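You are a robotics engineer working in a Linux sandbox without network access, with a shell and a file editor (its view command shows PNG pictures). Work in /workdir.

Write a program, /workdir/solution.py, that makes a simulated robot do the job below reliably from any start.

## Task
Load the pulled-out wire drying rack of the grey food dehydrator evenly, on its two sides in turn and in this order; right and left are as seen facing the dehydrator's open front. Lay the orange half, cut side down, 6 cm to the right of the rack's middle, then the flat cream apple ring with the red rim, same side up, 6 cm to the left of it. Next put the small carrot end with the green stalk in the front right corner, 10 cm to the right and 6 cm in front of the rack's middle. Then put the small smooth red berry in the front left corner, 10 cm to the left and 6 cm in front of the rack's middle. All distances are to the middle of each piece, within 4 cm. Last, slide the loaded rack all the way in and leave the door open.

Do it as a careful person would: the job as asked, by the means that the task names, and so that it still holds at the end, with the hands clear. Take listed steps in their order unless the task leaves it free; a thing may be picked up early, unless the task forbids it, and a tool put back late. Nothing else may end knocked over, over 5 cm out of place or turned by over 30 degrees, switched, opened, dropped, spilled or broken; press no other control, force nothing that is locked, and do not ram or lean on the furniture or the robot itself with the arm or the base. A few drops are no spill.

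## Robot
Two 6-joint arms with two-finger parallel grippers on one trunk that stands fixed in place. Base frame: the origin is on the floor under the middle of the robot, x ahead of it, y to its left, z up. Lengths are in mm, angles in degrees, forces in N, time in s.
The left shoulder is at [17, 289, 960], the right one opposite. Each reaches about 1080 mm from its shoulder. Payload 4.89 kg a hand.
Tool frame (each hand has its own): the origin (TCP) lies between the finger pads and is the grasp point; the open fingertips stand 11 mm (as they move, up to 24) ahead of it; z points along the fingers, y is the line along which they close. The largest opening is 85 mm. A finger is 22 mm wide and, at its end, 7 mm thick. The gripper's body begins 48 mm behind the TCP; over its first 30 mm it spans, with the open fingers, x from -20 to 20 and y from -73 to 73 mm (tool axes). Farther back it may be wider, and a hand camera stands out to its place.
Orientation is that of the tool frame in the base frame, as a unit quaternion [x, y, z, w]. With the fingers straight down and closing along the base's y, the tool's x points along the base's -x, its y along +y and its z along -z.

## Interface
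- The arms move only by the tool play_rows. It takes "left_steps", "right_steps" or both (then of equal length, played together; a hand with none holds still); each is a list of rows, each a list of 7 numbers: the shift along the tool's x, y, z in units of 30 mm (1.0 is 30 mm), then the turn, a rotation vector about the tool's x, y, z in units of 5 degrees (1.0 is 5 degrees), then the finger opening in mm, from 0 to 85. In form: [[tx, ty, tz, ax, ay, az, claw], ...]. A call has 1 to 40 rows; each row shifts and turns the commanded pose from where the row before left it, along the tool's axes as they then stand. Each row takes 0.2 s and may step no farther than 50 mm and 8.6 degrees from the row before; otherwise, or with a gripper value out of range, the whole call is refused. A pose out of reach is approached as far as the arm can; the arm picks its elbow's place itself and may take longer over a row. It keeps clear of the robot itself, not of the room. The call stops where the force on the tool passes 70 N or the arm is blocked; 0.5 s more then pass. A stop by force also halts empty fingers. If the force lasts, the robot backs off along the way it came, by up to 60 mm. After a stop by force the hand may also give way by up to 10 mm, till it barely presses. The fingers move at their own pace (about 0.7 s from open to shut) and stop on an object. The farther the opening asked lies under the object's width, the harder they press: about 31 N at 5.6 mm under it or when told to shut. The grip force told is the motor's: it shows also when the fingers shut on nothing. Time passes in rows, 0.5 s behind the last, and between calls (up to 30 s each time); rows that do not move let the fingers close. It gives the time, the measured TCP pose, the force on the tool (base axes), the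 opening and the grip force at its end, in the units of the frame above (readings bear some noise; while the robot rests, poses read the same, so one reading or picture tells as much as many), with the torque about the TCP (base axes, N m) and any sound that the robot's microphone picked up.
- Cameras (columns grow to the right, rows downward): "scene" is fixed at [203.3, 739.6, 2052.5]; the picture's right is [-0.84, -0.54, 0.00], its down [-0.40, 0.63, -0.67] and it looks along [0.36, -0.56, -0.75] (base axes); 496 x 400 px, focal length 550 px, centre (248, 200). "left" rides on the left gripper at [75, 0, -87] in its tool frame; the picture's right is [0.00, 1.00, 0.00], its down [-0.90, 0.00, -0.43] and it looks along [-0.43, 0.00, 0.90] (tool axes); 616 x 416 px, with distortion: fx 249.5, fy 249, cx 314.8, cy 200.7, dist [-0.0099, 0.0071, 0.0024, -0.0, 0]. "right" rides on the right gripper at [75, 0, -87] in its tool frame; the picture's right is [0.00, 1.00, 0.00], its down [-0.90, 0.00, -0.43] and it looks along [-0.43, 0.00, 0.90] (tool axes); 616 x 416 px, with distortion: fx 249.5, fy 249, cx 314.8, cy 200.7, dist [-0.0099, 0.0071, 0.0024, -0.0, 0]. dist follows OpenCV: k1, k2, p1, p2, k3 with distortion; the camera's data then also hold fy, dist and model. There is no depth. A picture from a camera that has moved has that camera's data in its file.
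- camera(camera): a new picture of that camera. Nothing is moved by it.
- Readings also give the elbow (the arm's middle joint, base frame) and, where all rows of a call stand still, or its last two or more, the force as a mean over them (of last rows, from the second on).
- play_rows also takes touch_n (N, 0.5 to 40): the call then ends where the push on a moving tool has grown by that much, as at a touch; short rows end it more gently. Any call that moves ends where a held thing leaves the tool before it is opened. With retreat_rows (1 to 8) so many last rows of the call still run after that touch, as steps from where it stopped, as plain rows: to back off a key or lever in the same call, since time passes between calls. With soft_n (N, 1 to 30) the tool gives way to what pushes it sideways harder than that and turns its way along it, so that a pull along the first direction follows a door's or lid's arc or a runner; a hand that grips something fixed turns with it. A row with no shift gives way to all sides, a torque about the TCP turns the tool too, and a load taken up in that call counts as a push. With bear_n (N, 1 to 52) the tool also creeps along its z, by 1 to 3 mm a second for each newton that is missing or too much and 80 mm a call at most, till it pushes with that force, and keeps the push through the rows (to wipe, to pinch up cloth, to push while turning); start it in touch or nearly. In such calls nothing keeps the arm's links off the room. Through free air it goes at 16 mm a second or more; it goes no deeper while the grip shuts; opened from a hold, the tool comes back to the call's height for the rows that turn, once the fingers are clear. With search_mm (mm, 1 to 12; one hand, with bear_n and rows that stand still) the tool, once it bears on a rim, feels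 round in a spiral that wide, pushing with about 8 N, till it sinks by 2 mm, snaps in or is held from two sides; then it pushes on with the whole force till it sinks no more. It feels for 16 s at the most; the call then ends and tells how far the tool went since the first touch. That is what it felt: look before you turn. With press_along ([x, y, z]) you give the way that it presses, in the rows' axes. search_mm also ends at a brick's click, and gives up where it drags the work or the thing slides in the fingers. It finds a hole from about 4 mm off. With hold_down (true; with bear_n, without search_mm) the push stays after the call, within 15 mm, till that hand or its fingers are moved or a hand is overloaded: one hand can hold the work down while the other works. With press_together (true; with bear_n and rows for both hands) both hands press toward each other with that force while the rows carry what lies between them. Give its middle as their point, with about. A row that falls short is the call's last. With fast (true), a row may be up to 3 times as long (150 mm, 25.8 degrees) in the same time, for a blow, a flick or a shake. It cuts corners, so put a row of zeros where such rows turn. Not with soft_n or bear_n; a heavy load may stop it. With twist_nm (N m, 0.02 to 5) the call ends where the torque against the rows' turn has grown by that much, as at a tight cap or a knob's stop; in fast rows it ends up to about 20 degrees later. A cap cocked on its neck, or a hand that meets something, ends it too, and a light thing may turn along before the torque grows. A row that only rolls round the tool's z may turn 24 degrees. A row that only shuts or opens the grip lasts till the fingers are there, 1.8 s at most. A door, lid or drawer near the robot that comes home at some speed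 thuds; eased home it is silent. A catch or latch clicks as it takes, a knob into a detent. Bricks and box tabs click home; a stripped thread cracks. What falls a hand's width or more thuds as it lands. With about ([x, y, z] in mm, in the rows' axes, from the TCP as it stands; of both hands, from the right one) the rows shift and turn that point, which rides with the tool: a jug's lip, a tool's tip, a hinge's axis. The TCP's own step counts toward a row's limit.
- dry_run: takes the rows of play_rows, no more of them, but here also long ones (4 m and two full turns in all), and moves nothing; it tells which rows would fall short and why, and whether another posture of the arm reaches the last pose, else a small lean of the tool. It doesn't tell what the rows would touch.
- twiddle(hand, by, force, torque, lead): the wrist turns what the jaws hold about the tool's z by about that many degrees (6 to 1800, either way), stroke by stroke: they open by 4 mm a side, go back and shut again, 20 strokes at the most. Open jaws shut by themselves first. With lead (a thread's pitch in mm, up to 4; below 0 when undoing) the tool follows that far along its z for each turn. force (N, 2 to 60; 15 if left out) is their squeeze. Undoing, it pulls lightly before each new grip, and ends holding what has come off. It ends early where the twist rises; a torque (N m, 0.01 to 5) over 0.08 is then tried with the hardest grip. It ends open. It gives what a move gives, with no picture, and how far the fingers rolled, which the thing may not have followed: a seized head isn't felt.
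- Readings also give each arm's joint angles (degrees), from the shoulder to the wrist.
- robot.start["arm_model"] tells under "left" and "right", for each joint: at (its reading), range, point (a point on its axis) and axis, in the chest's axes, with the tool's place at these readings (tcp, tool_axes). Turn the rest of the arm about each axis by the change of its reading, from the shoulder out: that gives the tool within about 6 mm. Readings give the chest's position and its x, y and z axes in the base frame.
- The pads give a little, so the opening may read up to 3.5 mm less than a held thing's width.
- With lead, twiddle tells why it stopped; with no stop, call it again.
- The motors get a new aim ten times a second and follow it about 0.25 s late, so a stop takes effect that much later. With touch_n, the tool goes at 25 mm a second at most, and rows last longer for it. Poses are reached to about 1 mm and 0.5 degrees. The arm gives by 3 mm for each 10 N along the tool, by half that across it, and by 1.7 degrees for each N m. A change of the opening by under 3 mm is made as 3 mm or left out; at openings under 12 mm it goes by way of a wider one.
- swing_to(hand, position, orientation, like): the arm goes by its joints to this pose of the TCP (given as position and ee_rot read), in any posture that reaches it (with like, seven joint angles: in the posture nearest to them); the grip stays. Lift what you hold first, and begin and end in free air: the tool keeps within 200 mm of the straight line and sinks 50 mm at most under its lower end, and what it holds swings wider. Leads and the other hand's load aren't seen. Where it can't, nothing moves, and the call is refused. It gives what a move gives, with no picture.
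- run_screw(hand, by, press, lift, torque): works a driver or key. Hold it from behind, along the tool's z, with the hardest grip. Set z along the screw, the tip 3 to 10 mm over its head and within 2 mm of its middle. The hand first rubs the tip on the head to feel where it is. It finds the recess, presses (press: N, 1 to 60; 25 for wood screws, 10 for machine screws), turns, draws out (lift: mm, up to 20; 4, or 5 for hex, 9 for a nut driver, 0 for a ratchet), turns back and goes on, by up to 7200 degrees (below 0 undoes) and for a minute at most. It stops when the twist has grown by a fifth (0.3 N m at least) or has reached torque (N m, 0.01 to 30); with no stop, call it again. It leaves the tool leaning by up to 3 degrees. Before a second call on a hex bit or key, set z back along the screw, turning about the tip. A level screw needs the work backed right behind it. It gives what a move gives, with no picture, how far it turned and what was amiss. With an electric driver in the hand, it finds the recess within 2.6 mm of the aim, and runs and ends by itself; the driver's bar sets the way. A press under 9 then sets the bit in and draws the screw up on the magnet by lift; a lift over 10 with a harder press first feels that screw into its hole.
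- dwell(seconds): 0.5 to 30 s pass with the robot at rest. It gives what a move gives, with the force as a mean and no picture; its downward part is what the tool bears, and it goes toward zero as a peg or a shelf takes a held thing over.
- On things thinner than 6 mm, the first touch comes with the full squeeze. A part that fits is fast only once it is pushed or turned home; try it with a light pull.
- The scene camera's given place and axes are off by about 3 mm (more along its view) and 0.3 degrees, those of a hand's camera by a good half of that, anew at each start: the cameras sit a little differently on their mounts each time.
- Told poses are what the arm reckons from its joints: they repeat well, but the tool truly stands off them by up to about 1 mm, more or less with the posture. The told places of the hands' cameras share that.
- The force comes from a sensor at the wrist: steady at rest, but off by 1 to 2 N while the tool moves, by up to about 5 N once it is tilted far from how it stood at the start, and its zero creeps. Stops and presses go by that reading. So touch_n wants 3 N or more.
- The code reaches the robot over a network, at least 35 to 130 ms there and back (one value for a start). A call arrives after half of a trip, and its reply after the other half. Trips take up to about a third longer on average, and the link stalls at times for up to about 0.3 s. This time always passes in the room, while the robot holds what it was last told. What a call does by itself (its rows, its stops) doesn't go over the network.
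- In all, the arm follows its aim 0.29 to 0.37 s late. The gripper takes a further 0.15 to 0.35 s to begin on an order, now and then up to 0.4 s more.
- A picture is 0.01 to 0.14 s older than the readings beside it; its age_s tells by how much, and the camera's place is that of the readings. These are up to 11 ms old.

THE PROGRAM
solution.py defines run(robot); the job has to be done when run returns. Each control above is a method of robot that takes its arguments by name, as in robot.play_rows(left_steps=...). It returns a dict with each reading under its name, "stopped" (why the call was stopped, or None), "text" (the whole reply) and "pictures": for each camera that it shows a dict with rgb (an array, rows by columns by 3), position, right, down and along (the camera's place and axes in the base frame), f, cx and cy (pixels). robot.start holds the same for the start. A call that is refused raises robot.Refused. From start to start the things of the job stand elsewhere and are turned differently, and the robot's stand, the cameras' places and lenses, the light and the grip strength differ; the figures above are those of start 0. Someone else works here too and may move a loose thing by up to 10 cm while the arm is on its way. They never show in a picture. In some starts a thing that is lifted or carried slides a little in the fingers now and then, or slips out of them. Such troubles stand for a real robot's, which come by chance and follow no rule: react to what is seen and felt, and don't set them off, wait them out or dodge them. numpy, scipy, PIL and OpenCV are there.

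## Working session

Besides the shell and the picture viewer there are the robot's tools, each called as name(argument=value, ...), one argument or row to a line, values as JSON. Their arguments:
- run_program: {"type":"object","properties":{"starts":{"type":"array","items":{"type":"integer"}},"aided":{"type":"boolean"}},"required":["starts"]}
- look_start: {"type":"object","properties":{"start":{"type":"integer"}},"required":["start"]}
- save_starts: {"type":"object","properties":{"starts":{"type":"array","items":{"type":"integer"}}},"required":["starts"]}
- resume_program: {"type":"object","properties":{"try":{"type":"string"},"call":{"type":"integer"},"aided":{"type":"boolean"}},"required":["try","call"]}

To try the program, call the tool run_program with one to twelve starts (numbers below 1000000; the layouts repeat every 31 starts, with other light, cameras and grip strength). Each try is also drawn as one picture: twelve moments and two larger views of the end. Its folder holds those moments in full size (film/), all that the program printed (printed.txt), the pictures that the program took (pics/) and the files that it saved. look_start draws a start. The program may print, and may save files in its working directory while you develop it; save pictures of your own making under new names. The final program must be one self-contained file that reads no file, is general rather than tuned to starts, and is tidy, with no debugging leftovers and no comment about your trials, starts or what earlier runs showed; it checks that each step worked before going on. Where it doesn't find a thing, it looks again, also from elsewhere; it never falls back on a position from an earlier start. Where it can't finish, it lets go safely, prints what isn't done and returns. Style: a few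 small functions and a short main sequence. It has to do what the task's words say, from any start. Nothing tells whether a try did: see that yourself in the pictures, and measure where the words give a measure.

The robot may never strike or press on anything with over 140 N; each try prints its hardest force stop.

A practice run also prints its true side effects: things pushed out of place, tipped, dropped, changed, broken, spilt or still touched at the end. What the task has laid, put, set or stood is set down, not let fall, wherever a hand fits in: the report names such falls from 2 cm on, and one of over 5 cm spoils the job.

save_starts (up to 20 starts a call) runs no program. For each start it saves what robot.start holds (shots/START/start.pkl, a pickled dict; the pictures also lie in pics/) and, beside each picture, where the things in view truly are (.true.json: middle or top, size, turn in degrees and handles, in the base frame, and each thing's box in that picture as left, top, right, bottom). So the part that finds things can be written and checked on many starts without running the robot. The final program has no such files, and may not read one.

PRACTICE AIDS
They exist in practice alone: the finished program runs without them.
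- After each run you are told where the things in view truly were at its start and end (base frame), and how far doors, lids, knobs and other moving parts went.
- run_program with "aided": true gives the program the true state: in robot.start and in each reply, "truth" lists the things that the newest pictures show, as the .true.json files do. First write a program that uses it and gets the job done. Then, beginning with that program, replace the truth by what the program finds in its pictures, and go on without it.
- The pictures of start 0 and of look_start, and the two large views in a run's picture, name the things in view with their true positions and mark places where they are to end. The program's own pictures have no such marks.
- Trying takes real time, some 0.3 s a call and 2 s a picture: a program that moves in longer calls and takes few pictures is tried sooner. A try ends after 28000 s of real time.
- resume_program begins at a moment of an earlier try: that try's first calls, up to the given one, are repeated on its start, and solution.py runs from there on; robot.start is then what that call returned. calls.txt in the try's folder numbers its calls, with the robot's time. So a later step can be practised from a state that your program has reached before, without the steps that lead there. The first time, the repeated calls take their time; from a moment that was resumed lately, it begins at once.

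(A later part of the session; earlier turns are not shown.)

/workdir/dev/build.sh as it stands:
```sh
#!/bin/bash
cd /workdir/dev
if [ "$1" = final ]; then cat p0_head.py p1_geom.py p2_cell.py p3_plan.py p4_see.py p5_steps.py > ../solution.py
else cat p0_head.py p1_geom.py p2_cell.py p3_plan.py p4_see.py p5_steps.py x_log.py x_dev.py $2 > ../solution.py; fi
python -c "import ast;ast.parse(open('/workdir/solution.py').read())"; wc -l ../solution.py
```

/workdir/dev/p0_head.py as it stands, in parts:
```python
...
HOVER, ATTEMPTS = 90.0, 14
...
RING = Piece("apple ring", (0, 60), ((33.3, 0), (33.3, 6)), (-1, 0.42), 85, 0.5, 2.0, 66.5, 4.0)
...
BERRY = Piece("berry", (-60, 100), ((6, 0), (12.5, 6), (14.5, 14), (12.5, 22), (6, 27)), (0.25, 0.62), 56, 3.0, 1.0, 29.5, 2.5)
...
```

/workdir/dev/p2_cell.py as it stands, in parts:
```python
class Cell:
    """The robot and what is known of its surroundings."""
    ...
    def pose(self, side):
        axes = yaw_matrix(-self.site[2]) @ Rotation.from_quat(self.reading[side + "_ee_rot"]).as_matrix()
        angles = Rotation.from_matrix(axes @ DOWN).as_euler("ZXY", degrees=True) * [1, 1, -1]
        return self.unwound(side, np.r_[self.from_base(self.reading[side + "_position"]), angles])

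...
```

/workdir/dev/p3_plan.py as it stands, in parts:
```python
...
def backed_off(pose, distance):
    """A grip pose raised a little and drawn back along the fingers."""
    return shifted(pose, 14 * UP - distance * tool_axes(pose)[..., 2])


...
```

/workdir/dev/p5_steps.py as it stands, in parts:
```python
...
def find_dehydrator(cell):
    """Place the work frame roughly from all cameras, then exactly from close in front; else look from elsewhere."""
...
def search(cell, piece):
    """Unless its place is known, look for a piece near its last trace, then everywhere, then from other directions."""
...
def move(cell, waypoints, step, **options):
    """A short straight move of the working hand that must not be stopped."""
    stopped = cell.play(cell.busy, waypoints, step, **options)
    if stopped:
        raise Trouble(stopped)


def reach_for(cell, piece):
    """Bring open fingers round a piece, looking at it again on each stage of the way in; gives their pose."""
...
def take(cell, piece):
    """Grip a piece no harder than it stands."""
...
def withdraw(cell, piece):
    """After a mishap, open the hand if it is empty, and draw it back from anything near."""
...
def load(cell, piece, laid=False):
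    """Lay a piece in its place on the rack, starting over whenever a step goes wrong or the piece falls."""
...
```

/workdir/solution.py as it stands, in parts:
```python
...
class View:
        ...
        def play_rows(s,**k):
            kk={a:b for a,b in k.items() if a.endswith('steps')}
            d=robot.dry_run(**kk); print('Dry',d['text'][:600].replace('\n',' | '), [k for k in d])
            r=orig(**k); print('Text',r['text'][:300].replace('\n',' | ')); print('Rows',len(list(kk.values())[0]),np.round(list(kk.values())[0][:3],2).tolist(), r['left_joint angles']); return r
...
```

```bash
cd /workdir/runs; grep -n "load/take" 037_start0/log.txt | cut -c1-230 | sed -e 's/\[[^]]*\] F/F/' ; echo; grep -c . */log.txt | tail -30 | tr '\n' ' '; grep -h "left the tool" */log.txt | grep -v travel | sed -e 's/\[[^]]*\] F/F/' | cut -c1-150
```

```text
30:  43.5 cpu   7 set_ load/take r F [0.2, -0.7, 2.2] grip 67.4 68.9 4.8 
31:  44.6 cpu   7 grip load/take r F [0.1, -0.5, 2.7] grip 67.4 68.9 4.7 
32:  46.3 cpu   7 set_ load/take r F [0.2, -0.6, 2.5] grip 68.93703703703704 68.9 4.3 
33:  49.0 cpu   7 set_ load/take r F [0.5, -0.3, 3.6] grip 65.43703703703704 67.5 9.2 
34:  50.1 cpu   7 grip load/take r F [0.4, 0.0, 3.8] grip 65.43703703703704 67.5 9.0 
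56:  94.8 cpu  12 set_ load/take l F [0.4, 0.3, -1.0] grip 66.5 66.4 0.0 
57:  95.9 cpu  12 grip load/take l F [0.6, 0.1, -0.8] grip 66.5 66.4 0.1 
58:  97.5 cpu  12 set_ load/take l F [0.7, 0.1, -0.9] grip 68.55555555555556 69.2 0.1 
59:  99.5 cpu  12 set_ load/take l F [0.8, 0.1, -0.6] grip 65.05555555555556 65.2 0.0 
60: 100.6 cpu  12 grip load/take l F [0.7, 0.0, -0.6] grip 65.05555555555556 65.2 0.1 
61: 102.2 cpu  12 set_ load/take l F [0.6, 0.2, -0.8] grip 67.11111111111111 68.3 0.0 
62: 104.2 cpu  12 set_ load/take l F [0.4, -0.1, 0.3] grip 63.611111111111114 64.4 2.1 
63: 105.4 cpu  12 grip load/take l F [0.6, -0.2, 0.5] grip 63.611111111111114 64.4 2.4 
85: 158.6 cpu  20 set_ load/take r F [0.3, 0.1, 0.4] grip 27.5 27.7 1.2 
86: 159.8 cpu  20 grip load/take r F [-0.1, 0.4, 0.4] grip 27.5 27.7 1.1 
87: 161.3 cpu  20 set_ load/take r F [0.4, 0.5, 0.5] grip 29.185185185185183 27.7 1.2 
88: 163.3 cpu  20 set_ load/take r F [0.2, 0.5, 0.7] grip 25.685185185185183 27.7 7.3 
89: 164.5 cpu  20 grip load/take r F [0.2, 0.5, 0.9] grip 25.685185185185183 27.7 7.7 
111: 207.1 cpu  24 set_ load/take l F [0.0, 0.7, 0.3] grip 29.5 30.0 0.0 
112: 208.2 cpu  24 grip load/take l F [-0.3, 0.7, 0.5] grip 29.5 30.0 0.1 
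113: 209.8 cpu  24 set_ load/take l F [0.0, 0.7, 0.4] grip 32.111111111111114 33.3 0.1 
114: 211.8 cpu  24 set_ load/take l F [-0.4, 0.6, 0.5] grip 28.61111111111111 29.1 0.1 
115: 212.9 cpu  24 grip load/take l F [0.0, 0.9, 0.3] grip 28.61111111111111 29.1 0.1 
116: 214.5 cpu  24 set_ load/take l F [0.0, 0.7, 0.1] grip 31.22222222222222 31.9 0.1 
117: 216.5 cpu  24 set_ load/take l F [0.0, 0.7, 0.3] grip 27.72222222222222 28.0 0.0 
118: 217.7 cpu  24 grip load/take l F [-0.2, 0.6, 0.3] grip 27.72222222222222 28.0 0.0 
119: 219.2 cpu  24 set_ load/take l F [-0.2, 0.6, 0.4] grip 30.296296296296294 31.1 0.0 
120: 221.1 cpu  24 set_ load/take l F [0.1, 0.6, 0.3] grip 26.796296296296294 27.2 1.2 
121: 222.2 cpu  24 grip load/take l F [-0.3, 0.8, 0.3] grip 26.796296296296294 27.2 0.7 
122: 223.8 cpu  24 set_ load/take l F [-0.1, 0.6, 0.2] grip 29.629629629629626 30.5 0.1 
123: 225.8 cpu  24 set_ load/take l F [-0.3, 0.7, 0.3] grip 26.129629629629626 27.2 1.2 stopped in row 4 (left hand): the held thing left the tool; the commanded pose is now the measured one
124: 226.9 cpu  24 grip load/take l F [-0.2, 0.6, 0.4] grip 26.129629629629626 26.0 0.1 
125: 228.5 cpu  24 set_ load/take l F [-0.2, 0.6, 0.5] grip 28.740740740740737 28.8 0.0 
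126: 230.1 cpu  24 set_ load/take l F [-0.2, 0.6, 0.2] grip 25.240740740740737 25.5 1.3 
127: 231.2 cpu  24 grip load/take l F [0.0, 0.9, 0.2] grip 25.240740740740737 25.5 1.1 
128: 232.8 cpu  24 set_ load/take l F [-0.3, 0.6, 0.3] grip 28.222222222222218 28.3 0.0 
129: 234.4 cpu  24 set_ load/take l F [-0.2, 0.7, 0.5] grip 24.722222222222218 25.5 0.8 
130: 235.6 cpu  24 grip load/take l F [0.0, 0.7, 0.5] grip 24.722222222222218 25.5 0.7 
131: 237.2 cpu  24 set_ load/take l F [-0.2, 0.7, 0.4] grip 27.55555555555555 28.3 0.0 
132: 239.1 cpu  24 set_ load/take l F [-0.1, 0.8, 0.6] grip 24.05555555555555 33.6 0.0 stopped in row 4 (left hand): the held thing left the tool; the commanded pose is now the measured one
133: 240.3 cpu  24 grip load/take l F [-0.3, 0.8, 0.5] grip 24.05555555555555 24.9 0.2 
134: 241.9 cpu  24 set_ load/take l F [-0.2, 0.9, 0.4] grip 26.7037037037037 27.7 0.2 
135: 243.9 cpu  24 set_ load/take l F [0.0, 0.8, 0.3] grip 23.2037037037037 26.0 0.0 stopped in row 4 (left hand): the held thing left the tool; the commanded pose is now the measured one
136: 245.1 cpu  24 grip load/take l F [-0.3, 0.8, 0.2] grip 23.2037037037037 23.5 1.2 
137: 246.7 cpu  24 set_ load/take l F [-0.4, 0.6, 0.4] grip 26.222222222222218 26.3 0.1 
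138: 248.3 cpu  24 set_ load/take l F [-0.3, 0.8, 0.4] grip 22.722222222222218 23.5 2.6 
139: 249.4 cpu  24 grip load/take l F [-0.3, 0.9, 0.3] grip 22.722222222222218 23.5 2.3 

019_start1/log.txt:199 019_start18/log.txt:357 019_start21/log.txt:205 019_start7/log.txt:222 025_start11/log.txt:177 025_start12/log.txt:205 025_start17/log.txt:188 025_start18/log.txt:240 025_start21/log.txt:187 025_start29/log.txt:252 027_start1/log.txt:218 027_start18/log.txt:186 027_start2/log.txt:176 027_start21/log.txt:256 027_start29/log.txt:198 027_start3/log.txt:173 027_start4/log.txt:178 027_start7/log.txt:175 032_start3/log.txt:135 032_start4/log.txt:113 037_start0/log.txt:157 037_start21/log.txt:288 037_start5/log.txt:139 037_start6/log.txt:135   82.3 cpu   2 set_ load/take l F [0.1, 0.1, 0.3] grip 65.0 73.5 1.6 stopped in row 4 (left hand): the held thing left the tool; the commanded pose is
Trying the orange half again: the right arm did not get there: stopped in row 5 (right hand): the held thing left the tool; the commanded pose is now 
 247.2 cpu  11 set_ load/take l F [0.6, 0.7, 0.7] grip 63.0 64.1 2.6 stopped in row 4 (left hand): the held thing left the tool; the commanded pose is
 379.1 cpu  15 set_ load/take l F [0.1, -0.5, -0.6] grip 27.0 30.2 0.0 stopped in row 4 (left hand): the held thing left the tool; the commanded pose 
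  90.0 cpu   2 set_ load/take l F [0.3, -0.3, 1.2] grip 64.0 64.4 0.2 stopped in row 4 (left hand): the held thing left the tool; the commanded pose i
Trying the orange half again: the right arm did not get there: stopped in row 5 (right hand): the held thing left the tool; the commanded pose is now 
Trying the apple ring again: the left arm did not get there: stopped in row 23 (left hand): the held thing left the tool; the commanded pose is now th
 102.6 cpu   3 set_ load/take l F [-0.4, -2.2, 0.0] grip 64.3 66.8 1.1 stopped in row 4 (left hand): the held thing left the tool; the commanded pose 
Trying the orange half again: the right arm did not get there: stopped in row 10 (right hand): the held thing left the tool; the commanded pose is now
  78.2 cpu   3 set_ load/take l F [1.3, -0.1, 1.0] grip 61.2 61.9 0.4 stopped in row 4 (left hand): the held thing left the tool; the commanded pose i
Trying the orange half again: the right arm did not get there: stopped in row 8 (right hand): the held thing left the tool; the commanded pose is now 
 126.5 cpu   5 set_ load/take l F [-1.2, 0.6, -0.1] grip 64.3 66.4 5.1 stopped in row 4 (left hand): the held thing left the tool; the commanded pose 
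Trying the apple ring again: the left arm did not get there: stopped in row 7 (left hand): the held thing left the tool; the commanded pose is now the
Trying the orange half again: the right arm did not get there: stopped in row 5 (right hand): the held thing left the tool; the commanded pose is now 
 115.2 cpu  11 set_ load/take l F [0.8, 0.8, 1.6] grip 61.2 61.6 4.2 stopped in row 4 (left hand): the held thing left the tool; the commanded pose is
Trying the apple ring again: the left arm did not get there: stopped in row 24 (left hand): the held thing left the tool; the commanded pose is now th
 176.6 cpu  18 set_ load/take r F [0.5, 0.0, 0.9] grip 58.1 60.5 6.6 stopped in row 4 (right hand): the held thing left the tool; the commanded pose i
 107.4 cpu  12 set_ load/take l F [-0.8, 0.1, -0.3] grip 64.3 67.1 0.0 stopped in row 4 (left hand): the held thing left the tool; the commanded pose 
  77.0 cpu   8 set_ load/take l F [-1.2, -0.5, -0.6] grip 64.3 70.4 2.4 stopped in row 4 (left hand): the held thing left the tool; the commanded pose
 225.8 cpu  24 set_ load/take l F [-0.3, 0.7, 0.3] grip 26.129629629629626 27.2 1.2 stopped in row 4 (left hand): the held thing left the tool; the co
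 239.1 cpu  24 set_ load/take l F [-0.1, 0.8, 0.6] grip 24.05555555555555 33.6 0.0 stopped in row 4 (left hand): the held thing left the tool; the com
 243.9 cpu  24 set_ load/take l F [0.0, 0.8, 0.3] grip 23.2037037037037 26.0 0.0 stopped in row 4 (left hand): the held thing left the tool; the comma
 115.8 cpu  13 set_ load/take l F [0.2, -0.3, 0.7] grip 63.7962962962963 64.4 0.2 stopped in row 4 (left hand): the held thing left the tool; the comm
Trying the apple ring again: the left arm did not get there: stopped in row 14 (left hand): the held thing left the tool; the commanded pose is now th
 187.0 cpu  19 set_ load/take l F [1.0, -0.1, 0.3] grip 64.38888888888889 66.1 7.0 stopped in row 4 (left hand): the held thing left the tool; the com
Trying the apple ring again: the left arm did not get there: stopped in row 6 (left hand): the held thing left the tool; the commanded pose is now the
Trying the carrot end again: the right arm did not get there: stopped in row 22 (right hand): the held thing left the tool; the commanded pose is now 
```

```bash
cd /workdir/runs; grep -n "" 037_start0/log.txt | sed -n 104,112p | cut -c1-200; grep -E " (19[5-9]|20[0-9])\.[0-9] s" 037_start0/calls.txt; python - <<'EOF'
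import json,glob
for s in (0,1,2,21,100):
    for f in sorted(glob.glob(f'/workdir/shots/{s}/pics/*.true.json')):
        d=json.load(open(f))
        d=d if isinstance(d,list) else d.get('things',d)
        for t in d:
            if t['name'] in('frozen strawberry','apple ring','orange half','carrot end'): print(s,t)
        break
EOF
```

```text
104: 196.6 cpu  24 play reach_fo/move l [-83.6 314.8 991.1  10.1  -0.1 -14.9] F [0.4, 0.6, 0.9] grip 56.0 56.0 0.1 
105:       picture 18 left look/reach_for/take/load
106:          seen berry[-92.2 312.8 914. ]
107: 199.2 cpu  24 play reach_fo/move l [-93.2 312.5 956.8  10.1  -0.1 -14.9] F [0.3, 0.8, 0.7] grip 56.0 56.0 0.0 
108: 200.9 cpu  24 play reach_fo/move l [-93.  312.5 942.5   9.6  -0.  -14.9] F [0.0, 0.8, 0.8] grip 56.0 56.0 0.0 
109: 203.9 cpu  24 play take/reach_ l [-93.  311.8 935.7  10.1  -0.1 -15.4] F [-0.4, 0.7, 1.3] grip 56.0 56.0 0.3 stopped in row 11 (left hand): TOUCH
110: 205.0 cpu  24 play reach_fo/move l [-93.6 312.9 941.8  10.1  -0.  -15. ] F [-0.2, 0.6, 0.5] grip 56.0 56.0 0.2 
111: 207.1 cpu  24 set_ load/take l [-93.6 312.9 941.9  10.1   0.1 -14.9] F [0.0, 0.7, 0.3] grip 29.5 30.0 0.0 
112: 208.2 cpu  24 grip load/take l [-93.7 312.9 941.9  10.1   0.1 -14.9] F [-0.3, 0.7, 0.5] grip 29.5 30.0 0.1 
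89 196.6 s play_rows
90 196.7 s camera
91 199.2 s play_rows
92 200.9 s play_rows
93 203.9 s play_rows
94 205.0 s play_rows
95 207.1 s play_rows
96 208.2 s dwell
97 209.8 s play_rows
0 {'name': 'orange half', 'centre': [886.0, -250.0, 932.0], 'size': [72.0, 72.0, 36.0], 'yaw': -90.0, 'tilt': 0, 'foot_top_z': [914.0, 950.0]}
0 {'name': 'apple ring', 'centre': [742.0, 317.0, 917.0], 'size': [68.0, 65.0, 6.0], 'yaw': -166.0, 'tilt': 0, 'foot_top_z': [914.0, 920.0], 'box': [377, 263, 408, 289]}
0 {'name': 'carrot end', 'centre': [768.0, -296.0, 924.0], 'size': [28.0, 28.0, 20.0], 'yaw': -19.0, 'tilt': 0, 'foot_top_z': [914.0, 934.0], 'box': [94, 280, 113, 295]}
0 {'name': 'frozen strawberry', 'centre': [658.0, 323.0, 927.0], 'size': [28.0, 30.0, 28.0], 'yaw': 92.0, 'tilt': 8, 'foot_top_z': [911.0, 944.0], 'box': [398, 237, 408, 253]}
1 {'name': 'orange half', 'centre': [893.0, -300.0, 932.0], 'size': [72.0, 72.0, 36.0], 'yaw': -90.0, 'tilt': 0, 'foot_top_z': [914.0, 950.0]}
1 {'name': 'apple ring', 'centre': [656.0, 321.0, 917.0], 'size': [68.0, 65.0, 6.0], 'yaw': 93.0, 'tilt': 0, 'foot_top_z': [914.0, 920.0], 'box': [369, 252, 394, 277]}
1 {'name': 'carrot end', 'centre': [734.0, -397.0, 924.0], 'size': [28.0, 28.0, 20.0], 'yaw': 119.0, 'tilt': 0, 'foot_top_z': [914.0, 934.0], 'box': [73, 285, 90, 298]}
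1 {'name': 'frozen strawberry', 'centre': [797.0, 542.0, 927.0], 'size': [28.0, 30.0, 28.0], 'yaw': 86.0, 'tilt': 8, 'foot_top_z': [911.0, 944.0]}
2 {'name': 'orange half', 'centre': [854.0, -400.0, 932.0], 'size': [72.0, 72.0, 36.0], 'yaw': -90.0, 'tilt': 0, 'foot_top_z': [914.0, 950.0], 'box': [109, 312, 130, 321]}
2 {'name': 'apple ring', 'centre': [680.0, 130.0, 917.0], 'size': [68.0, 65.0, 6.0], 'yaw': -176.0, 'tilt': 0, 'foot_top_z': [914.0, 920.0], 'box': [321, 256, 352, 281]}
2 {'name': 'carrot end', 'centre': [716.0, -458.0, 924.0], 'size': [28.0, 28.0, 20.0], 'yaw': -144.0, 'tilt': 0, 'foot_top_z': [914.0, 934.0], 'box': [69, 276, 87, 290]}
2 {'name': 'frozen strawberry', 'centre': [680.0, 415.0, 927.0], 'size': [28.0, 30.0, 28.0], 'yaw': -177.0, 'tilt': 8, 'foot_top_z': [911.0, 944.0], 'box': [458, 266, 473, 278]}
21 {'name': 'orange half', 'centre': [200.0, -722.0, 932.0], 'size': [72.0, 72.0, 36.0], 'yaw': 138.0, 'tilt': 0, 'foot_top_z': [914.0, 950.0]}
21 {'name': 'apple ring', 'centre': [715.0, -234.0, 917.0], 'size': [68.0, 65.0, 6.0], 'yaw': 36.0, 'tilt': 0, 'foot_top_z': [914.0, 920.0], 'box': [220, 278, 241, 302]}
21 {'name': 'carrot end', 'centre': [282.0, -757.0, 924.0], 'size': [28.0, 28.0, 20.0], 'yaw': -154.0, 'tilt': 0, 'foot_top_z': [914.0, 934.0]}
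21 {'name': 'frozen strawberry', 'centre': [827.0, -225.0, 927.0], 'size': [28.0, 30.0, 28.0], 'yaw': 105.0, 'tilt': 8, 'foot_top_z': [911.0, 944.0], 'box': [229, 322, 241, 337]}
100 {'name': 'orange half', 'centre': [907.0, -300.0, 932.0], 'size': [72.0, 72.0, 36.0], 'yaw': -90.0, 'tilt': 0, 'foot_top_z': [914.0, 950.0]}
100 {'name': 'apple ring', 'centre': [725.0, 382.0, 917.0], 'size': [68.0, 65.0, 6.0], 'yaw': 81.0, 'tilt': 0, 'foot_top_z': [914.0, 920.0]}
100 {'name': 'carrot end', 'centre': [706.0, -343.0, 924.0], 'size': [28.0, 28.0, 20.0], 'yaw': -89.0, 'tilt': 0, 'foot_top_z': [914.0, 934.0], 'box': [94, 281, 112, 295]}
100 {'name': 'frozen strawberry', 'centre': [651.0, 203.0, 927.0], 'size': [28.0, 30.0, 28.0], 'yaw': 63.0, 'tilt': 8, 'foot_top_z': [911.0, 944.0], 'box': [342, 263, 356, 278]}
```

```bash
cd /workdir/dev; cat > x_exp.py <<'EOF'

def run(robot):
    side='left'; sgn=[1]
    def go(o,n=7):
        sgn[0]*=-1
        r=robot.play_rows(left_steps=[[0.02*sgn[0],0,0,0,0,0,o]])
        t0=r['t']; out=[f"{r['left_opening']}/{r['left_gripper_force']}"]
        for i in range(n):
            c=robot.camera(camera='scene')
            out.append(f"{c['t']-t0:.1f}:{c['left_opening']}/{c['left_gripper_force']}")
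        d=robot.dwell(seconds=0.5)
        b=[t for t in c.get('truth',[]) if 'straw' in t['name']] if n else []
        print('cmd',o,*out,'end',d['left_opening'],d['left_gripper_force'],(r['stopped'] or '')[:60],[(t['centre'],t['size'],t['yaw'],t['tilt']) for t in b])
    for target in (26.8,26.1,26.1,26.1,26.1,25.5):
        go(31,0); go(target)
EOF
./build.sh dev x_exp.py
```

```text
833 ../solution.py
```

resume_program(
  try="037_start0",
  call=95,
  aided=true,
)

```text
start 0: the program crashed; ended at 211 s after 4 calls; force stops 0; side effects: berry is still touched; picture: runs/039_start0/film.png
truly, at the start (base frame, mm): orange half middle [886.0, -250.0, 932.0], turned -90.0 degrees; dehydrator middle rack top [750.0, 10.0, 1026.0], turned -90.0 degrees; apple ring middle [742.0, 317.0, 917.0], turned -166.0 degrees; carrot end middle [768.0, -296.0, 924.0], turned -19.0 degrees; frozen strawberry middle [658.0, 323.0, 927.0], turned 92.0 degrees; dehydrator middle tray middle [768.0, 10.0, 1024.0], slid to 170.0 (shut 0.0, open 170.0); dehydrator door middle [652.0, 233.0, 1041.0], turned to 115.0 degrees (shut 0.0, open 115.0); dehydrator dial middle [792.0, -100.0, 1196.0], turned to 0.0 degrees (shut 0.0, open 180.0)
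truly, at the end (base frame, mm): orange half middle [736.0, -49.0, 1044.0], turned -90.0 degrees; dehydrator middle rack top [750.0, 10.0, 1026.0], turned -90.0 degrees; apple ring middle [738.0, 71.0, 1029.0], turned -140.0 degrees; carrot end middle [687.0, -89.0, 1036.0], turned -19.0 degrees; frozen strawberry middle [656.0, 325.0, 928.0], turned 94.0 degrees; dehydrator middle tray middle [768.0, 10.0, 1024.0], slid to 170.0 (shut 0.0, open 170.0); dehydrator door middle [652.0, 233.0, 1041.0], turned to 115.0 degrees (shut 0.0, open 115.0); gadget cabinet top drawer middle [823.0, 530.0, 785.0], slid to 0.0 (shut 0.0, open 400.0); egg cooker button middle [837.0, 618.0, 940.0], slid to -0.0 (shut 0.0, open 3.0); egg cooker lid middle [932.0, 610.0, 1027.0], turned to -0.0 degrees (shut 0.0, open 100.0); egg cooker middle [951.0, 610.0, 952.0], turned -90.0 degrees; gadget cabinet upper middle drawer middle [814.0, 530.0, 615.0], slid to 0.0 (shut 0.0, open 400.0); dehydrator bottom tray middle [938.0, 10.0, 954.0], slid to 0.0 (shut 0.0, open 170.0); wide-mouth jar middle [1086.0, 310.0, 975.0], turned -90.0 degrees; lid middle [1086.0, 310.0, 1033.0], turned -90.0 degrees; dehydrator top tray middle [938.0, 10.0, 1094.0], slid to 0.0 (shut 0.0, open 170.0)
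truly, parts that move: dehydrator middle tray slides from 0 (shut) to 170 (open) mm: 170 at the start, 170 to 170 on the way, 170 at the end; dehydrator door turns from 0 (shut) to 115 (open) degrees: 115 at the start, 115 to 115 on the way, 115 at the end; dehydrator dial turns from 0 (shut) to 180 (open) degrees: 0 at the start, 0 to 0 on the way, 0 at the end; egg cooker lid turns from 0 (shut) to 100 (open) degrees: -0 at the start, -0 to -0 on the way, -0 at the end; egg cooker button slides from 0 (shut) to 3 (open) mm: -0 at the start, -0 to -0 on the way, -0 at the end; dehydrator top tray slides from 0 (shut) to 170 (open) mm: 0 at the start, 0 to 0 on the way, 0 at the end; dehydrator bottom tray slides from 0 (shut) to 170 (open) mm: 0 at the start, 0 to 0 on the way, 0 at the end; pot cabinet drawer slides from 0 (shut) to 384 (open) mm: 0 at the start, 0 to 0 on the way, 0 at the end
cmd 31 30.0/0.1 end 30.0 0.0  []
Traceback (most recent call last):
  File "solution.py", line 833, in run
    go(31,0); go(target)
              ~~^^^^^^^^
  File "solution.py", line 828, in go
    out.append(f"{c['t']-t0:.1f}:{c['left_opening']}/{c['left_gripper_force']}")
                  ~^^^^^
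KeyError: 't'
```

```bash
cd /workdir/dev; cat > x_exp.py <<'EOF'

def run(robot):
    side='left'; sgn=[1]; strips=[]
    def go(o,n=6):
        sgn[0]*=-1
        r=robot.play_rows(left_steps=[[0.02*sgn[0],0,0,0,0,0,o]])
        out=[f"{r['left_opening']}/{r['left_gripper_force']}"]; row=[]
        for i in range(n):
            c=robot.camera(camera='left')
            row.append(c['pictures']['left']['rgb'][150:310,235:395])
        if n: strips.append(np.hstack(row))
        d=robot.dwell(seconds=0.5)
        b=[t for t in c.get('truth',[]) if 'straw' in t['name']] if n else []
        print('cmd',o,r['t'],*out,'end',d['t'],d['left_opening'],d['left_gripper_force'],(r['stopped'] or '')[:60],[(t['centre'],t['size'],t['yaw'],t['tilt']) for t in b])
        return c if n else None
    for target in (26.8,26.1,26.1,26.1,25.5,25.5):
        go(33,0); c=go(target)
    print(list(c), c['text'][:300])
    cv2.imwrite('strip.png',np.vstack(strips)[...,::-1])
EOF
./build.sh dev x_exp.py
```

```text
837 ../solution.py
```

resume_program(
  try="037_start0",
  call=95,
  aided=true,
)

```text
start 0: the program ran to its end; ended at 242 s after 60 calls; force stops 0; side effects: none; picture: runs/040_start0/film.png
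truly, at the start (base frame, mm): orange half middle [886.0, -250.0, 932.0], turned -90.0 degrees; dehydrator middle rack top [750.0, 10.0, 1026.0], turned -90.0 degrees; apple ring middle [742.0, 317.0, 917.0], turned -166.0 degrees; carrot end middle [768.0, -296.0, 924.0], turned -19.0 degrees; frozen strawberry middle [658.0, 323.0, 927.0], turned 92.0 degrees; dehydrator middle tray middle [768.0, 10.0, 1024.0], slid to 170.0 (shut 0.0, open 170.0); dehydrator door middle [652.0, 233.0, 1041.0], turned to 115.0 degrees (shut 0.0, open 115.0); dehydrator dial middle [792.0, -100.0, 1196.0], turned to 0.0 degrees (shut 0.0, open 180.0)
truly, at the end (base frame, mm): orange half middle [736.0, -49.0, 1044.0], turned -90.0 degrees; dehydrator middle rack top [750.0, 10.0, 1026.0], turned -90.0 degrees; apple ring middle [738.0, 71.0, 1029.0], turned -140.0 degrees; carrot end middle [687.0, -89.0, 1036.0], turned -19.0 degrees; frozen strawberry middle [656.0, 325.0, 927.0], turned 94.0 degrees; dehydrator middle tray middle [768.0, 10.0, 1024.0], slid to 170.0 (shut 0.0, open 170.0); dehydrator door middle [652.0, 233.0, 1041.0], turned to 115.0 degrees (shut 0.0, open 115.0); gadget cabinet top drawer middle [823.0, 530.0, 785.0], slid to 0.0 (shut 0.0, open 400.0); egg cooker button middle [837.0, 618.0, 940.0], slid to -0.0 (shut 0.0, open 3.0); egg cooker lid middle [932.0, 610.0, 1027.0], turned to -0.0 degrees (shut 0.0, open 100.0); egg cooker middle [951.0, 610.0, 952.0], turned -90.0 degrees; gadget cabinet upper middle drawer middle [814.0, 530.0, 615.0], slid to 0.0 (shut 0.0, open 400.0); dehydrator bottom tray middle [938.0, 10.0, 954.0], slid to 0.0 (shut 0.0, open 170.0); wide-mouth jar middle [1086.0, 310.0, 975.0], turned -90.0 degrees; lid middle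 [1086.0, 310.0, 1033.0], turned -90.0 degrees; dehydrator top tray middle [938.0, 10.0, 1094.0], slid to 0.0 (shut 0.0, open 170.0)
truly, parts that move: dehydrator middle tray slides from 0 (shut) to 170 (open) mm: 170 at the start, 170 to 170 on the way, 170 at the end; dehydrator door turns from 0 (shut) to 115 (open) degrees: 115 at the start, 115 to 115 on the way, 115 at the end; dehydrator dial turns from 0 (shut) to 180 (open) degrees: 0 at the start, 0 to 0 on the way, 0 at the end; gadget cabinet top drawer slides from 0 (shut) to 400 (open) mm: 0 at the start, 0 to 0 on the way, 0 at the end; egg cooker button slides from 0 (shut) to 3 (open) mm: -0 at the start, -0 to -0 on the way, -0 at the end; egg cooker lid turns from 0 (shut) to 100 (open) degrees: -0 at the start, -0 to -0 on the way, -0 at the end; gadget cabinet upper middle drawer slides from 0 (shut) to 400 (open) mm: 0 at the start, 0 to 0 on the way, 0 at the end; dehydrator bottom tray slides from 0 (shut) to 170 (open) mm: 0 at the start, 0 to 0 on the way, 0 at the end
cmd 33 208.7 33.3/0.1 end 209.8 33.3 0.0  []
cmd 26.8 211.1 27.2/0.1 end 213.1 27.2 0.0  [([656.0, 325.0, 928.0], [28.0, 30.0, 28.0], 94.0, 8)]
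cmd 33 214.5 33.3/0.0 end 215.6 33.3 0.0  []
cmd 26.1 217.6 30.0/0.1 end 219.6 26.0 0.1 stopped in row 1 (left hand): the held thing left the tool;  [([656.0, 325.0, 927.0], [28.0, 30.0, 28.0], 94.0, 8)]
cmd 33 220.8 32.8/0.0 end 221.9 32.8 0.0  []
cmd 26.1 223.3 26.0/0.1 end 225.2 26.0 0.0  [([656.0, 325.0, 927.0], [28.0, 30.0, 28.0], 94.0, 8)]
cmd 33 226.4 32.8/0.1 end 227.6 32.8 0.0  []
cmd 26.1 228.8 26.0/0.1 end 230.8 26.0 0.1  [([656.0, 325.0, 927.0], [28.0, 30.0, 28.0], 94.0, 8)]
cmd 33 232.0 32.8/0.0 end 233.2 32.8 0.1  []
cmd 25.5 234.3 26.0/0.0 end 236.4 26.0 0.1  [([656.0, 325.0, 927.0], [28.0, 30.0, 28.0], 94.0, 7)]
cmd 33 237.8 32.8/0.1 end 238.9 32.8 0.1  []
cmd 25.5 240.3 26.0/0.1 end 242.3 26.0 0.2  [([656.0, 325.0, 927.0], [28.0, 30.0, 28.0], 94.0, 8)]
['stopped', 'text', 'taken', 'truth', 'pictures'] taken
```

View /workdir/runs/040_start0/strip.png

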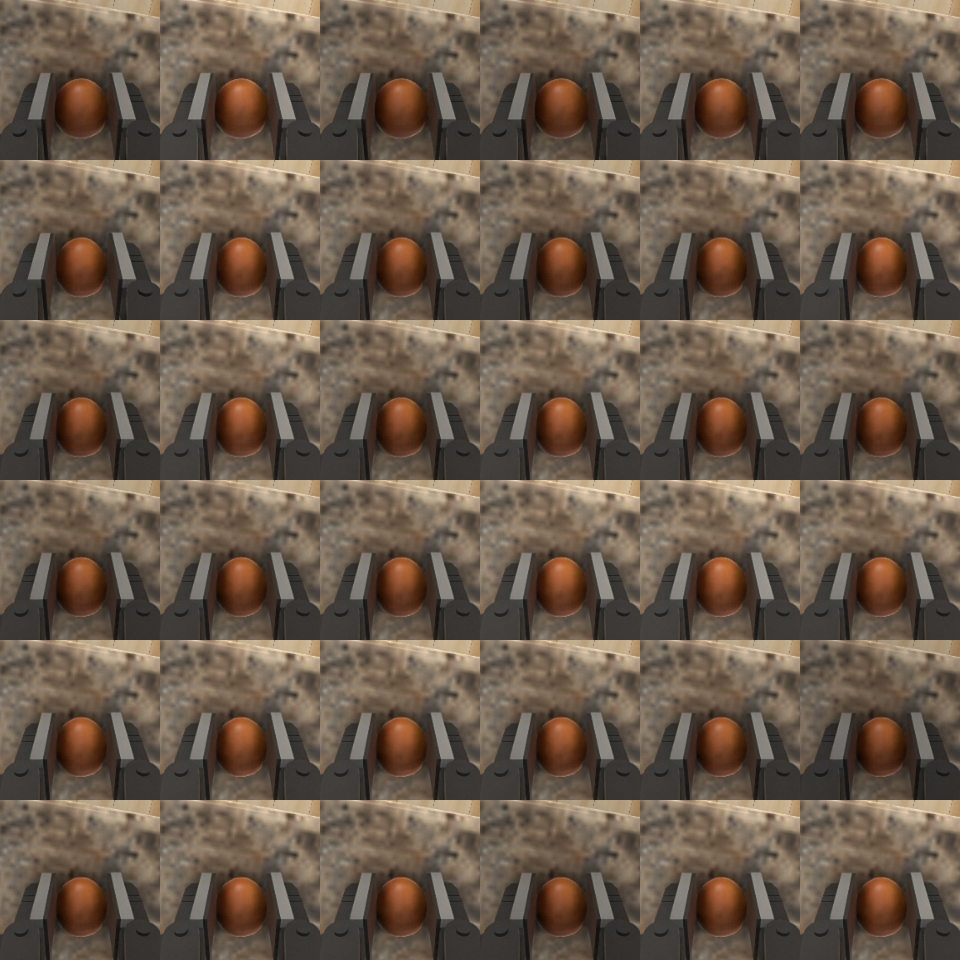

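```bash
cd /workdir/runs; cat ../dev/squash.py | head -30; python - <<'EOF'
import re,glob,os
for f in sorted(glob.glob('*/log.txt')+glob.glob('*/printed.txt')):
    if f.endswith('printed.txt') and os.path.exists(f.replace('printed','log')): continue
    seqs=[];cur=[]
    for l in open(f):
        m=re.search(r'(set_|grip) +\S*take.* ([lr]) .*grip ([\d.]+) ([\d.]+) ([\d.]+)(.*)',l)
        if m and 'reach_' not in l:
            cur.append((m[1],m[2],float(m[3]),float(m[4]),float(m[5]),'left the' in m[6]))
        elif cur and ('play' in l): seqs.append(cur); cur=[]
    if cur: seqs.append(cur)
    for s in seqs:
        if s[0][1]=='l' and s[0][2]<40:
            print(f.split('/')[0],' '.join(f"{c:.1f}>{o}/{F}{'!' if x else ''}" if k=='set_' else f"({o}/{F})" for k,h,c,o,F,x in s if (F>0.3 or x or k=='grip'))[:420])
EOF
```

```text
import pickle,sys,glob,os,numpy as np,cv2
from common import proj
def cream(q):
    t=[t for t in q['truth'] or [] if t['name']=='apple ring']
    if not t: return
    t=t[0]; c=np.array(t['centre']); s=.25
    if np.linalg.norm(c-q['pic']['position'])>300: return
    U,V=np.meshgrid(np.arange(-45,45,s),np.arange(-45,45,s))
    m=np.nan_to_num(proj(q['pic'],np.stack([c[0]+U,c[1]+V,U*0+c[2]+3],-1)),nan=-1).astype(np.float32)
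    im=cv2.remap(q['pic']['rgb'],m[...,0],m[...,1],cv2.INTER_CUBIC).astype(np.float32); g=im[...,1]; r=np.hypot(U,V)
    hi=np.median(g[(r>14)&(r<20)]); lo=np.percentile(g[(r>27)&(r<33)],25)
    n,l=cv2.connectedComponents((g>(hi+lo)/2).astype(np.uint8)); k=np.bincount(l[(r>14)&(r<20)]).argmax()
    cs=max(cv2.findContours((l==k).astype(np.uint8),0,1)[0],key=len); e=cv2.fitEllipse(cs)
    return '%.1fx%.1f'%(e[1][1]*s,e[1][0]*s)
for d in sys.argv[1:]:
    out=[]
    for f in sorted(glob.glob(d+'/p*.pkl')):
        q=pickle.load(open(f,'rb'))
        if q['tag'].startswith(('look/reach','look/put')):
            a=cream(q)
            if a: out.append(q['tag'][5]+f[-6:-4]+':'+a)
    print(os.path.basename(d),*out[:14])
009_start1 24.0>26.5/6.1
009_start21 27.0>27.5/0.1! 24.0>24.5/2.9 23.0>32.8/0.0! 20.0>22.9/11.5
009_start5 27.0>26.8/0.0! 24.0>25.2/3.3 23.0>24.8/5.3
009_start9 27.0>27.7/0.2! 24.0>27.7/0.9! 21.0>23.0/4.1
019_start1 (30.9/0.0) (30.0/0.1) (30.0/0.2) (28.8/0.0) (28.8/0.1) (27.9/0.1) (27.9/0.1) 27.0>27.3/1.1 (27.3/0.4) 26.5>27.3/1.6 (27.3/1.6)
019_start18 (31.0/0.0) (29.9/0.0) (29.9/0.0) (28.8/0.1) (28.8/0.1) (28.1/0.2) 27.5>28.1/1.0 (28.1/0.6) 27.0>30.2/0.0! (27.7/0.0) (26.3/0.0) 26.0>26.3/0.4 (26.3/0.9) 25.5>26.3/0.7 (26.3/0.8) 25.0>25.9/1.0 (25.9/1.3) 24.5>25.9/1.7 (25.9/2.3)
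019_start21 (30.4/0.1) (30.4/0.0) (29.2/0.1) (29.2/0.1) (28.4/0.2) 28.0>28.4/0.7 (28.8/0.2) 27.5>28.1/0.9 (28.1/1.3) 27.0>28.1/2.0 (28.1/2.3)
019_start7 (30.4/0.1) (30.4/0.0) (29.4/0.7) (29.4/0.1) 28.5>29.4/1.5 (29.4/1.5)
025_start11 (30.8/0.2) (30.0/0.3) (30.0/0.0) 29.0>29.5/1.0 (29.5/0.9) 28.5>29.3/1.3 (29.3/2.4)
025_start12 (30.8/0.0) (30.0/0.0) (30.0/0.1) (28.8/0.0) (28.8/0.1) 28.0>28.1/0.4 (28.1/0.0) (28.1/0.3) 27.0>27.6/0.4 (27.6/1.1) 26.5>27.2/1.5 (27.2/1.9)
025_start17 (30.3/0.1) (30.3/0.0) (29.2/0.0) (29.2/0.0) 28.5>28.9/0.5 (28.9/0.4) 28.0>28.9/0.7 (28.9/0.5) 27.5>28.5/0.9 (28.5/1.1) 27.0>28.5/2.3 (28.5/2.9)
025_start21 (30.4/0.0) (30.4/0.0) (29.2/0.0) (29.2/0.1) 28.5>28.8/0.6 (28.4/0.1) (28.8/0.7) 27.5>28.4/1.2 (28.4/1.5)
025_start29 (30.8/0.1) (30.1/0.0) (30.1/0.0) (29.2/0.2) 28.5>28.8/1.2 (28.8/1.4) 28.0>28.4/2.3 (28.4/2.1)
027_start1 (30.4/0.1) (30.4/0.0) (29.2/0.0) (29.2/0.1) (28.3/0.2) (28.3/0.0) 27.5>27.5/1.0 (27.5/0.1) (27.5/0.1) 26.5>27.3/0.7 (27.3/1.5)
027_start18 (31.0/0.0) (29.9/0.0) (29.9/0.0) (28.8/0.2) (28.8/0.1) 28.0>28.4/1.2 (28.4/0.3) 27.5>28.4/2.0 (28.4/1.0) 27.0>28.1/1.6 (28.1/1.7)
027_start2 (30.4/0.0) (30.4/0.1) (29.2/0.1) (29.2/0.0) 28.5>28.8/1.1 (28.8/0.9) 28.0>28.3/2.2 (28.3/1.8)
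027_start21 (30.4/0.0) (30.4/0.0) (29.2/0.1) (29.2/0.0) (28.4/0.5) (28.8/0.4) 27.5>28.1/1.1 (28.1/0.9) 27.0>28.1/1.6 (28.1/1.8)
027_start29 (30.4/0.0) (30.4/0.0) (29.2/0.1) (29.2/0.1) (28.8/0.2) (28.8/0.4) 27.5>28.4/1.0 (28.4/1.4) 27.0>28.1/1.6 (28.1/2.0)
027_start3 (30.4/0.1) (30.4/0.0) 29.5>29.4/0.8 (29.4/1.1) (29.4/0.5) 28.5>29.1/1.6 (29.1/1.6)
027_start4 (30.4/0.0) (30.4/0.1) 29.5>29.7/0.5 (29.7/0.3) (29.7/0.1) 28.5>29.3/1.0 (29.3/1.0) 28.0>28.8/1.5 (28.8/1.6)
027_start7 (30.4/0.0) (30.4/0.0) 29.5>29.4/1.7 (29.4/1.2) 29.0>30.1/0.5 (30.1/0.8) 28.5>29.4/1.6 (29.4/1.7)
037_start0 (30.0/0.1) (29.1/0.1) (28.0/0.0) 26.8>27.2/1.2 (27.2/0.7) 26.1>27.2/1.2! (26.0/0.1) 25.2>25.5/1.3 (25.5/1.1) 24.7>25.5/0.8 (25.5/0.7) 24.1>33.6/0.0! (24.9/0.2) 23.2>26.0/0.0! (23.5/1.2) 22.7>23.5/2.6 (23.5/2.3)
037_start5 (29.2/0.1) 28.6>28.8/0.5 (28.8/0.8) (28.8/0.5) 27.2>27.6/4.5 (27.6/4.3)
037_start6 (29.2/0.2) 28.6>28.8/0.7 (28.8/0.9) 28.1>28.8/2.1 (28.8/2.3)
```

```bash
cd /workdir/dev; cat > x_exp.py <<'EOF'

def run(robot):
    sgn=[1]; strips=[]
    def go(o,n=16):
        sgn[0]*=-1
        r=robot.play_rows(left_steps=[[0,0,0,0,0,0,o]],right_steps=[[0,0,0.3*sgn[0],0,0,0,85]])
        out=[f"{r['left_opening']}/{r['left_gripper_force']}"]; row=[]
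        for i in range(n):
            c=robot.camera(camera='left')
            row.append(c['pictures']['left']['rgb'][205:300,255:375])
        if n: strips.append(np.hstack(row[:8])); strips.append(np.hstack(row[8:]))
        d=robot.dwell(seconds=0.5)
        print('cmd',o,r['t'],*out,'end',d['t'],d['left_opening'],d['left_gripper_force'],(r['stopped'] or '')[:60])
    for target in (26.1,24.8):
        go(33,0); robot.dwell(seconds=0.5); go(target)
    cv2.imwrite('strip.png',cv2.resize(np.vstack(strips)[...,::-1],None,fx=1.5,fy=1.5))
EOF
./build.sh dev x_exp.py
```

```text
834 ../solution.py
```

resume_program(
  try="037_start0",
  call=95,
)

```text
start 0: the program ran to its end; ended at 225 s after 42 calls; force stops 0; side effects: berry is still touched; picture: runs/041_start0/film.png
truly, at the start (base frame, mm): orange half middle [886.0, -250.0, 932.0], turned -90.0 degrees; dehydrator middle rack top [750.0, 10.0, 1026.0], turned -90.0 degrees; apple ring middle [742.0, 317.0, 917.0], turned -166.0 degrees; carrot end middle [768.0, -296.0, 924.0], turned -19.0 degrees; frozen strawberry middle [658.0, 323.0, 927.0], turned 92.0 degrees; dehydrator middle tray middle [768.0, 10.0, 1024.0], slid to 170.0 (shut 0.0, open 170.0); dehydrator door middle [652.0, 233.0, 1041.0], turned to 115.0 degrees (shut 0.0, open 115.0); dehydrator dial middle [792.0, -100.0, 1196.0], turned to 0.0 degrees (shut 0.0, open 180.0)
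truly, at the end (base frame, mm): orange half middle [736.0, -49.0, 1044.0], turned -90.0 degrees; dehydrator middle rack top [750.0, 10.0, 1026.0], turned -90.0 degrees; apple ring middle [738.0, 71.0, 1029.0], turned -140.0 degrees; carrot end middle [687.0, -89.0, 1036.0], turned -19.0 degrees; frozen strawberry middle [657.0, 325.0, 927.0], turned 93.0 degrees; dehydrator middle tray middle [768.0, 10.0, 1024.0], slid to 170.0 (shut 0.0, open 170.0); dehydrator door middle [652.0, 233.0, 1041.0], turned to 115.0 degrees (shut 0.0, open 115.0); gadget cabinet top drawer middle [823.0, 530.0, 785.0], slid to 0.0 (shut 0.0, open 400.0); egg cooker button middle [837.0, 618.0, 940.0], slid to -0.0 (shut 0.0, open 3.0); egg cooker lid middle [932.0, 610.0, 1027.0], turned to -0.0 degrees (shut 0.0, open 100.0); egg cooker middle [951.0, 610.0, 952.0], turned -90.0 degrees; gadget cabinet upper middle drawer middle [814.0, 530.0, 615.0], slid to 0.0 (shut 0.0, open 400.0); dehydrator bottom tray middle [938.0, 10.0, 954.0], slid to 0.0 (shut 0.0, open 170.0); wide-mouth jar middle [1086.0, 310.0, 975.0], turned -90.0 degrees; lid middle [1086.0, 310.0, 1033.0], turned -90.0 degrees; dehydrator top tray middle [938.0, 10.0, 1094.0], slid to 0.0 (shut 0.0, open 170.0)
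truly, parts that move: dehydrator middle tray slides from 0 (shut) to 170 (open) mm: 170 at the start, 170 to 170 on the way, 170 at the end; dehydrator door turns from 0 (shut) to 115 (open) degrees: 115 at the start, 115 to 115 on the way, 115 at the end; dehydrator dial turns from 0 (shut) to 180 (open) degrees: 0 at the start, 0 to 0 on the way, 0 at the end; gadget cabinet top drawer slides from 0 (shut) to 400 (open) mm: 0 at the start, 0 to 0 on the way, 0 at the end; egg cooker button slides from 0 (shut) to 3 (open) mm: -0 at the start, -0 to -0 on the way, -0 at the end; egg cooker lid turns from 0 (shut) to 100 (open) degrees: -0 at the start, -0 to -0 on the way, -0 at the end; gadget cabinet upper middle drawer slides from 0 (shut) to 400 (open) mm: 0 at the start, 0 to 0 on the way, 0 at the end; dehydrator bottom tray slides from 0 (shut) to 170 (open) mm: 0 at the start, 0 to 0 on the way, 0 at the end
cmd 33 208.7 33.3/0.0 end 209.8 33.3 0.0 
cmd 26.1 212.7 26.9/1.8 end 216.2 26.9 1.8 
cmd 33 217.8 32.5/0.1 end 219.0 32.5 0.1 
cmd 24.8 221.8 26.3/3.7 end 225.2 26.3 4.5
```

```bash
cd /workdir/dev; cat > x_exp.py <<'EOF'

def run(robot):
    import io,contextlib,json
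    cell=Cell(robot); out=[]
    with contextlib.redirect_stdout(io.StringIO()):
        find_dehydrator(cell); search(cell,BERRY); search(cell,RING)
    rng=np.random.default_rng(int(abs(robot.start['left_position'][0])*10))
    for piece,w in ((BERRY,30.0),(RING,68.0)):
        with contextlib.redirect_stdout(io.StringIO()):
            for k in range(3):
                try: search(cell,piece); pose=reach_for(cell,piece); break
                except Trouble: withdraw(cell,piece)
        side=cell.busy
        def go(o,n=4):
            r=robot.play_rows(**{side+'_steps':[[0]*6+[o]]*n}); return r[side+'_opening'],r[side+'_gripper_force'],bool(r['stopped'])
        def settle():
            r=robot.dwell(seconds=0.5); return r[side+'_opening'],r[side+'_gripper_force']
        def probe(w):
            while w>10:
                go(w+3.5); a=go(w); b=settle()
                if min(a[1],b[1])>0.35: return b[0]
                w-=0.5
        w=w0=probe(w)
        for k in range(36):
            u=float(rng.choice([0.5,1.0,1.6,2.5])); stroke=float(rng.choice([u+2.5,u+8]))
            go(w-u+max(stroke,3.3)); a=go(w-u); b=settle()
            ev=a[2] or b[1]<0.3 or b[0]<w-u*0.6-0.5
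            out.append(dict(piece=piece.name,k=k,w=w,u=u,stroke=stroke,a=a,b=b,ev=ev,tilt=pose[5]))
            if ev:
                out[-1]['more']=[settle() for _ in range(2)]
                w=probe(b[0]+0.5 if b[0]<w else w)
                if w is None or w<0.72*w0: break
        cell.grip[side]=piece.opening; cell.reading=robot.play_rows(**{side+'_steps':[[0]*6+[piece.opening]]*4})
        with contextlib.redirect_stdout(io.StringIO()): move(cell,[backed_off(pose,0),backed_off(pose,HOVER)],12)
    json.dump(out,open('cycles.json','w'))
EOF
./build.sh dev x_exp.py
```

```text
853 ../solution.py
```

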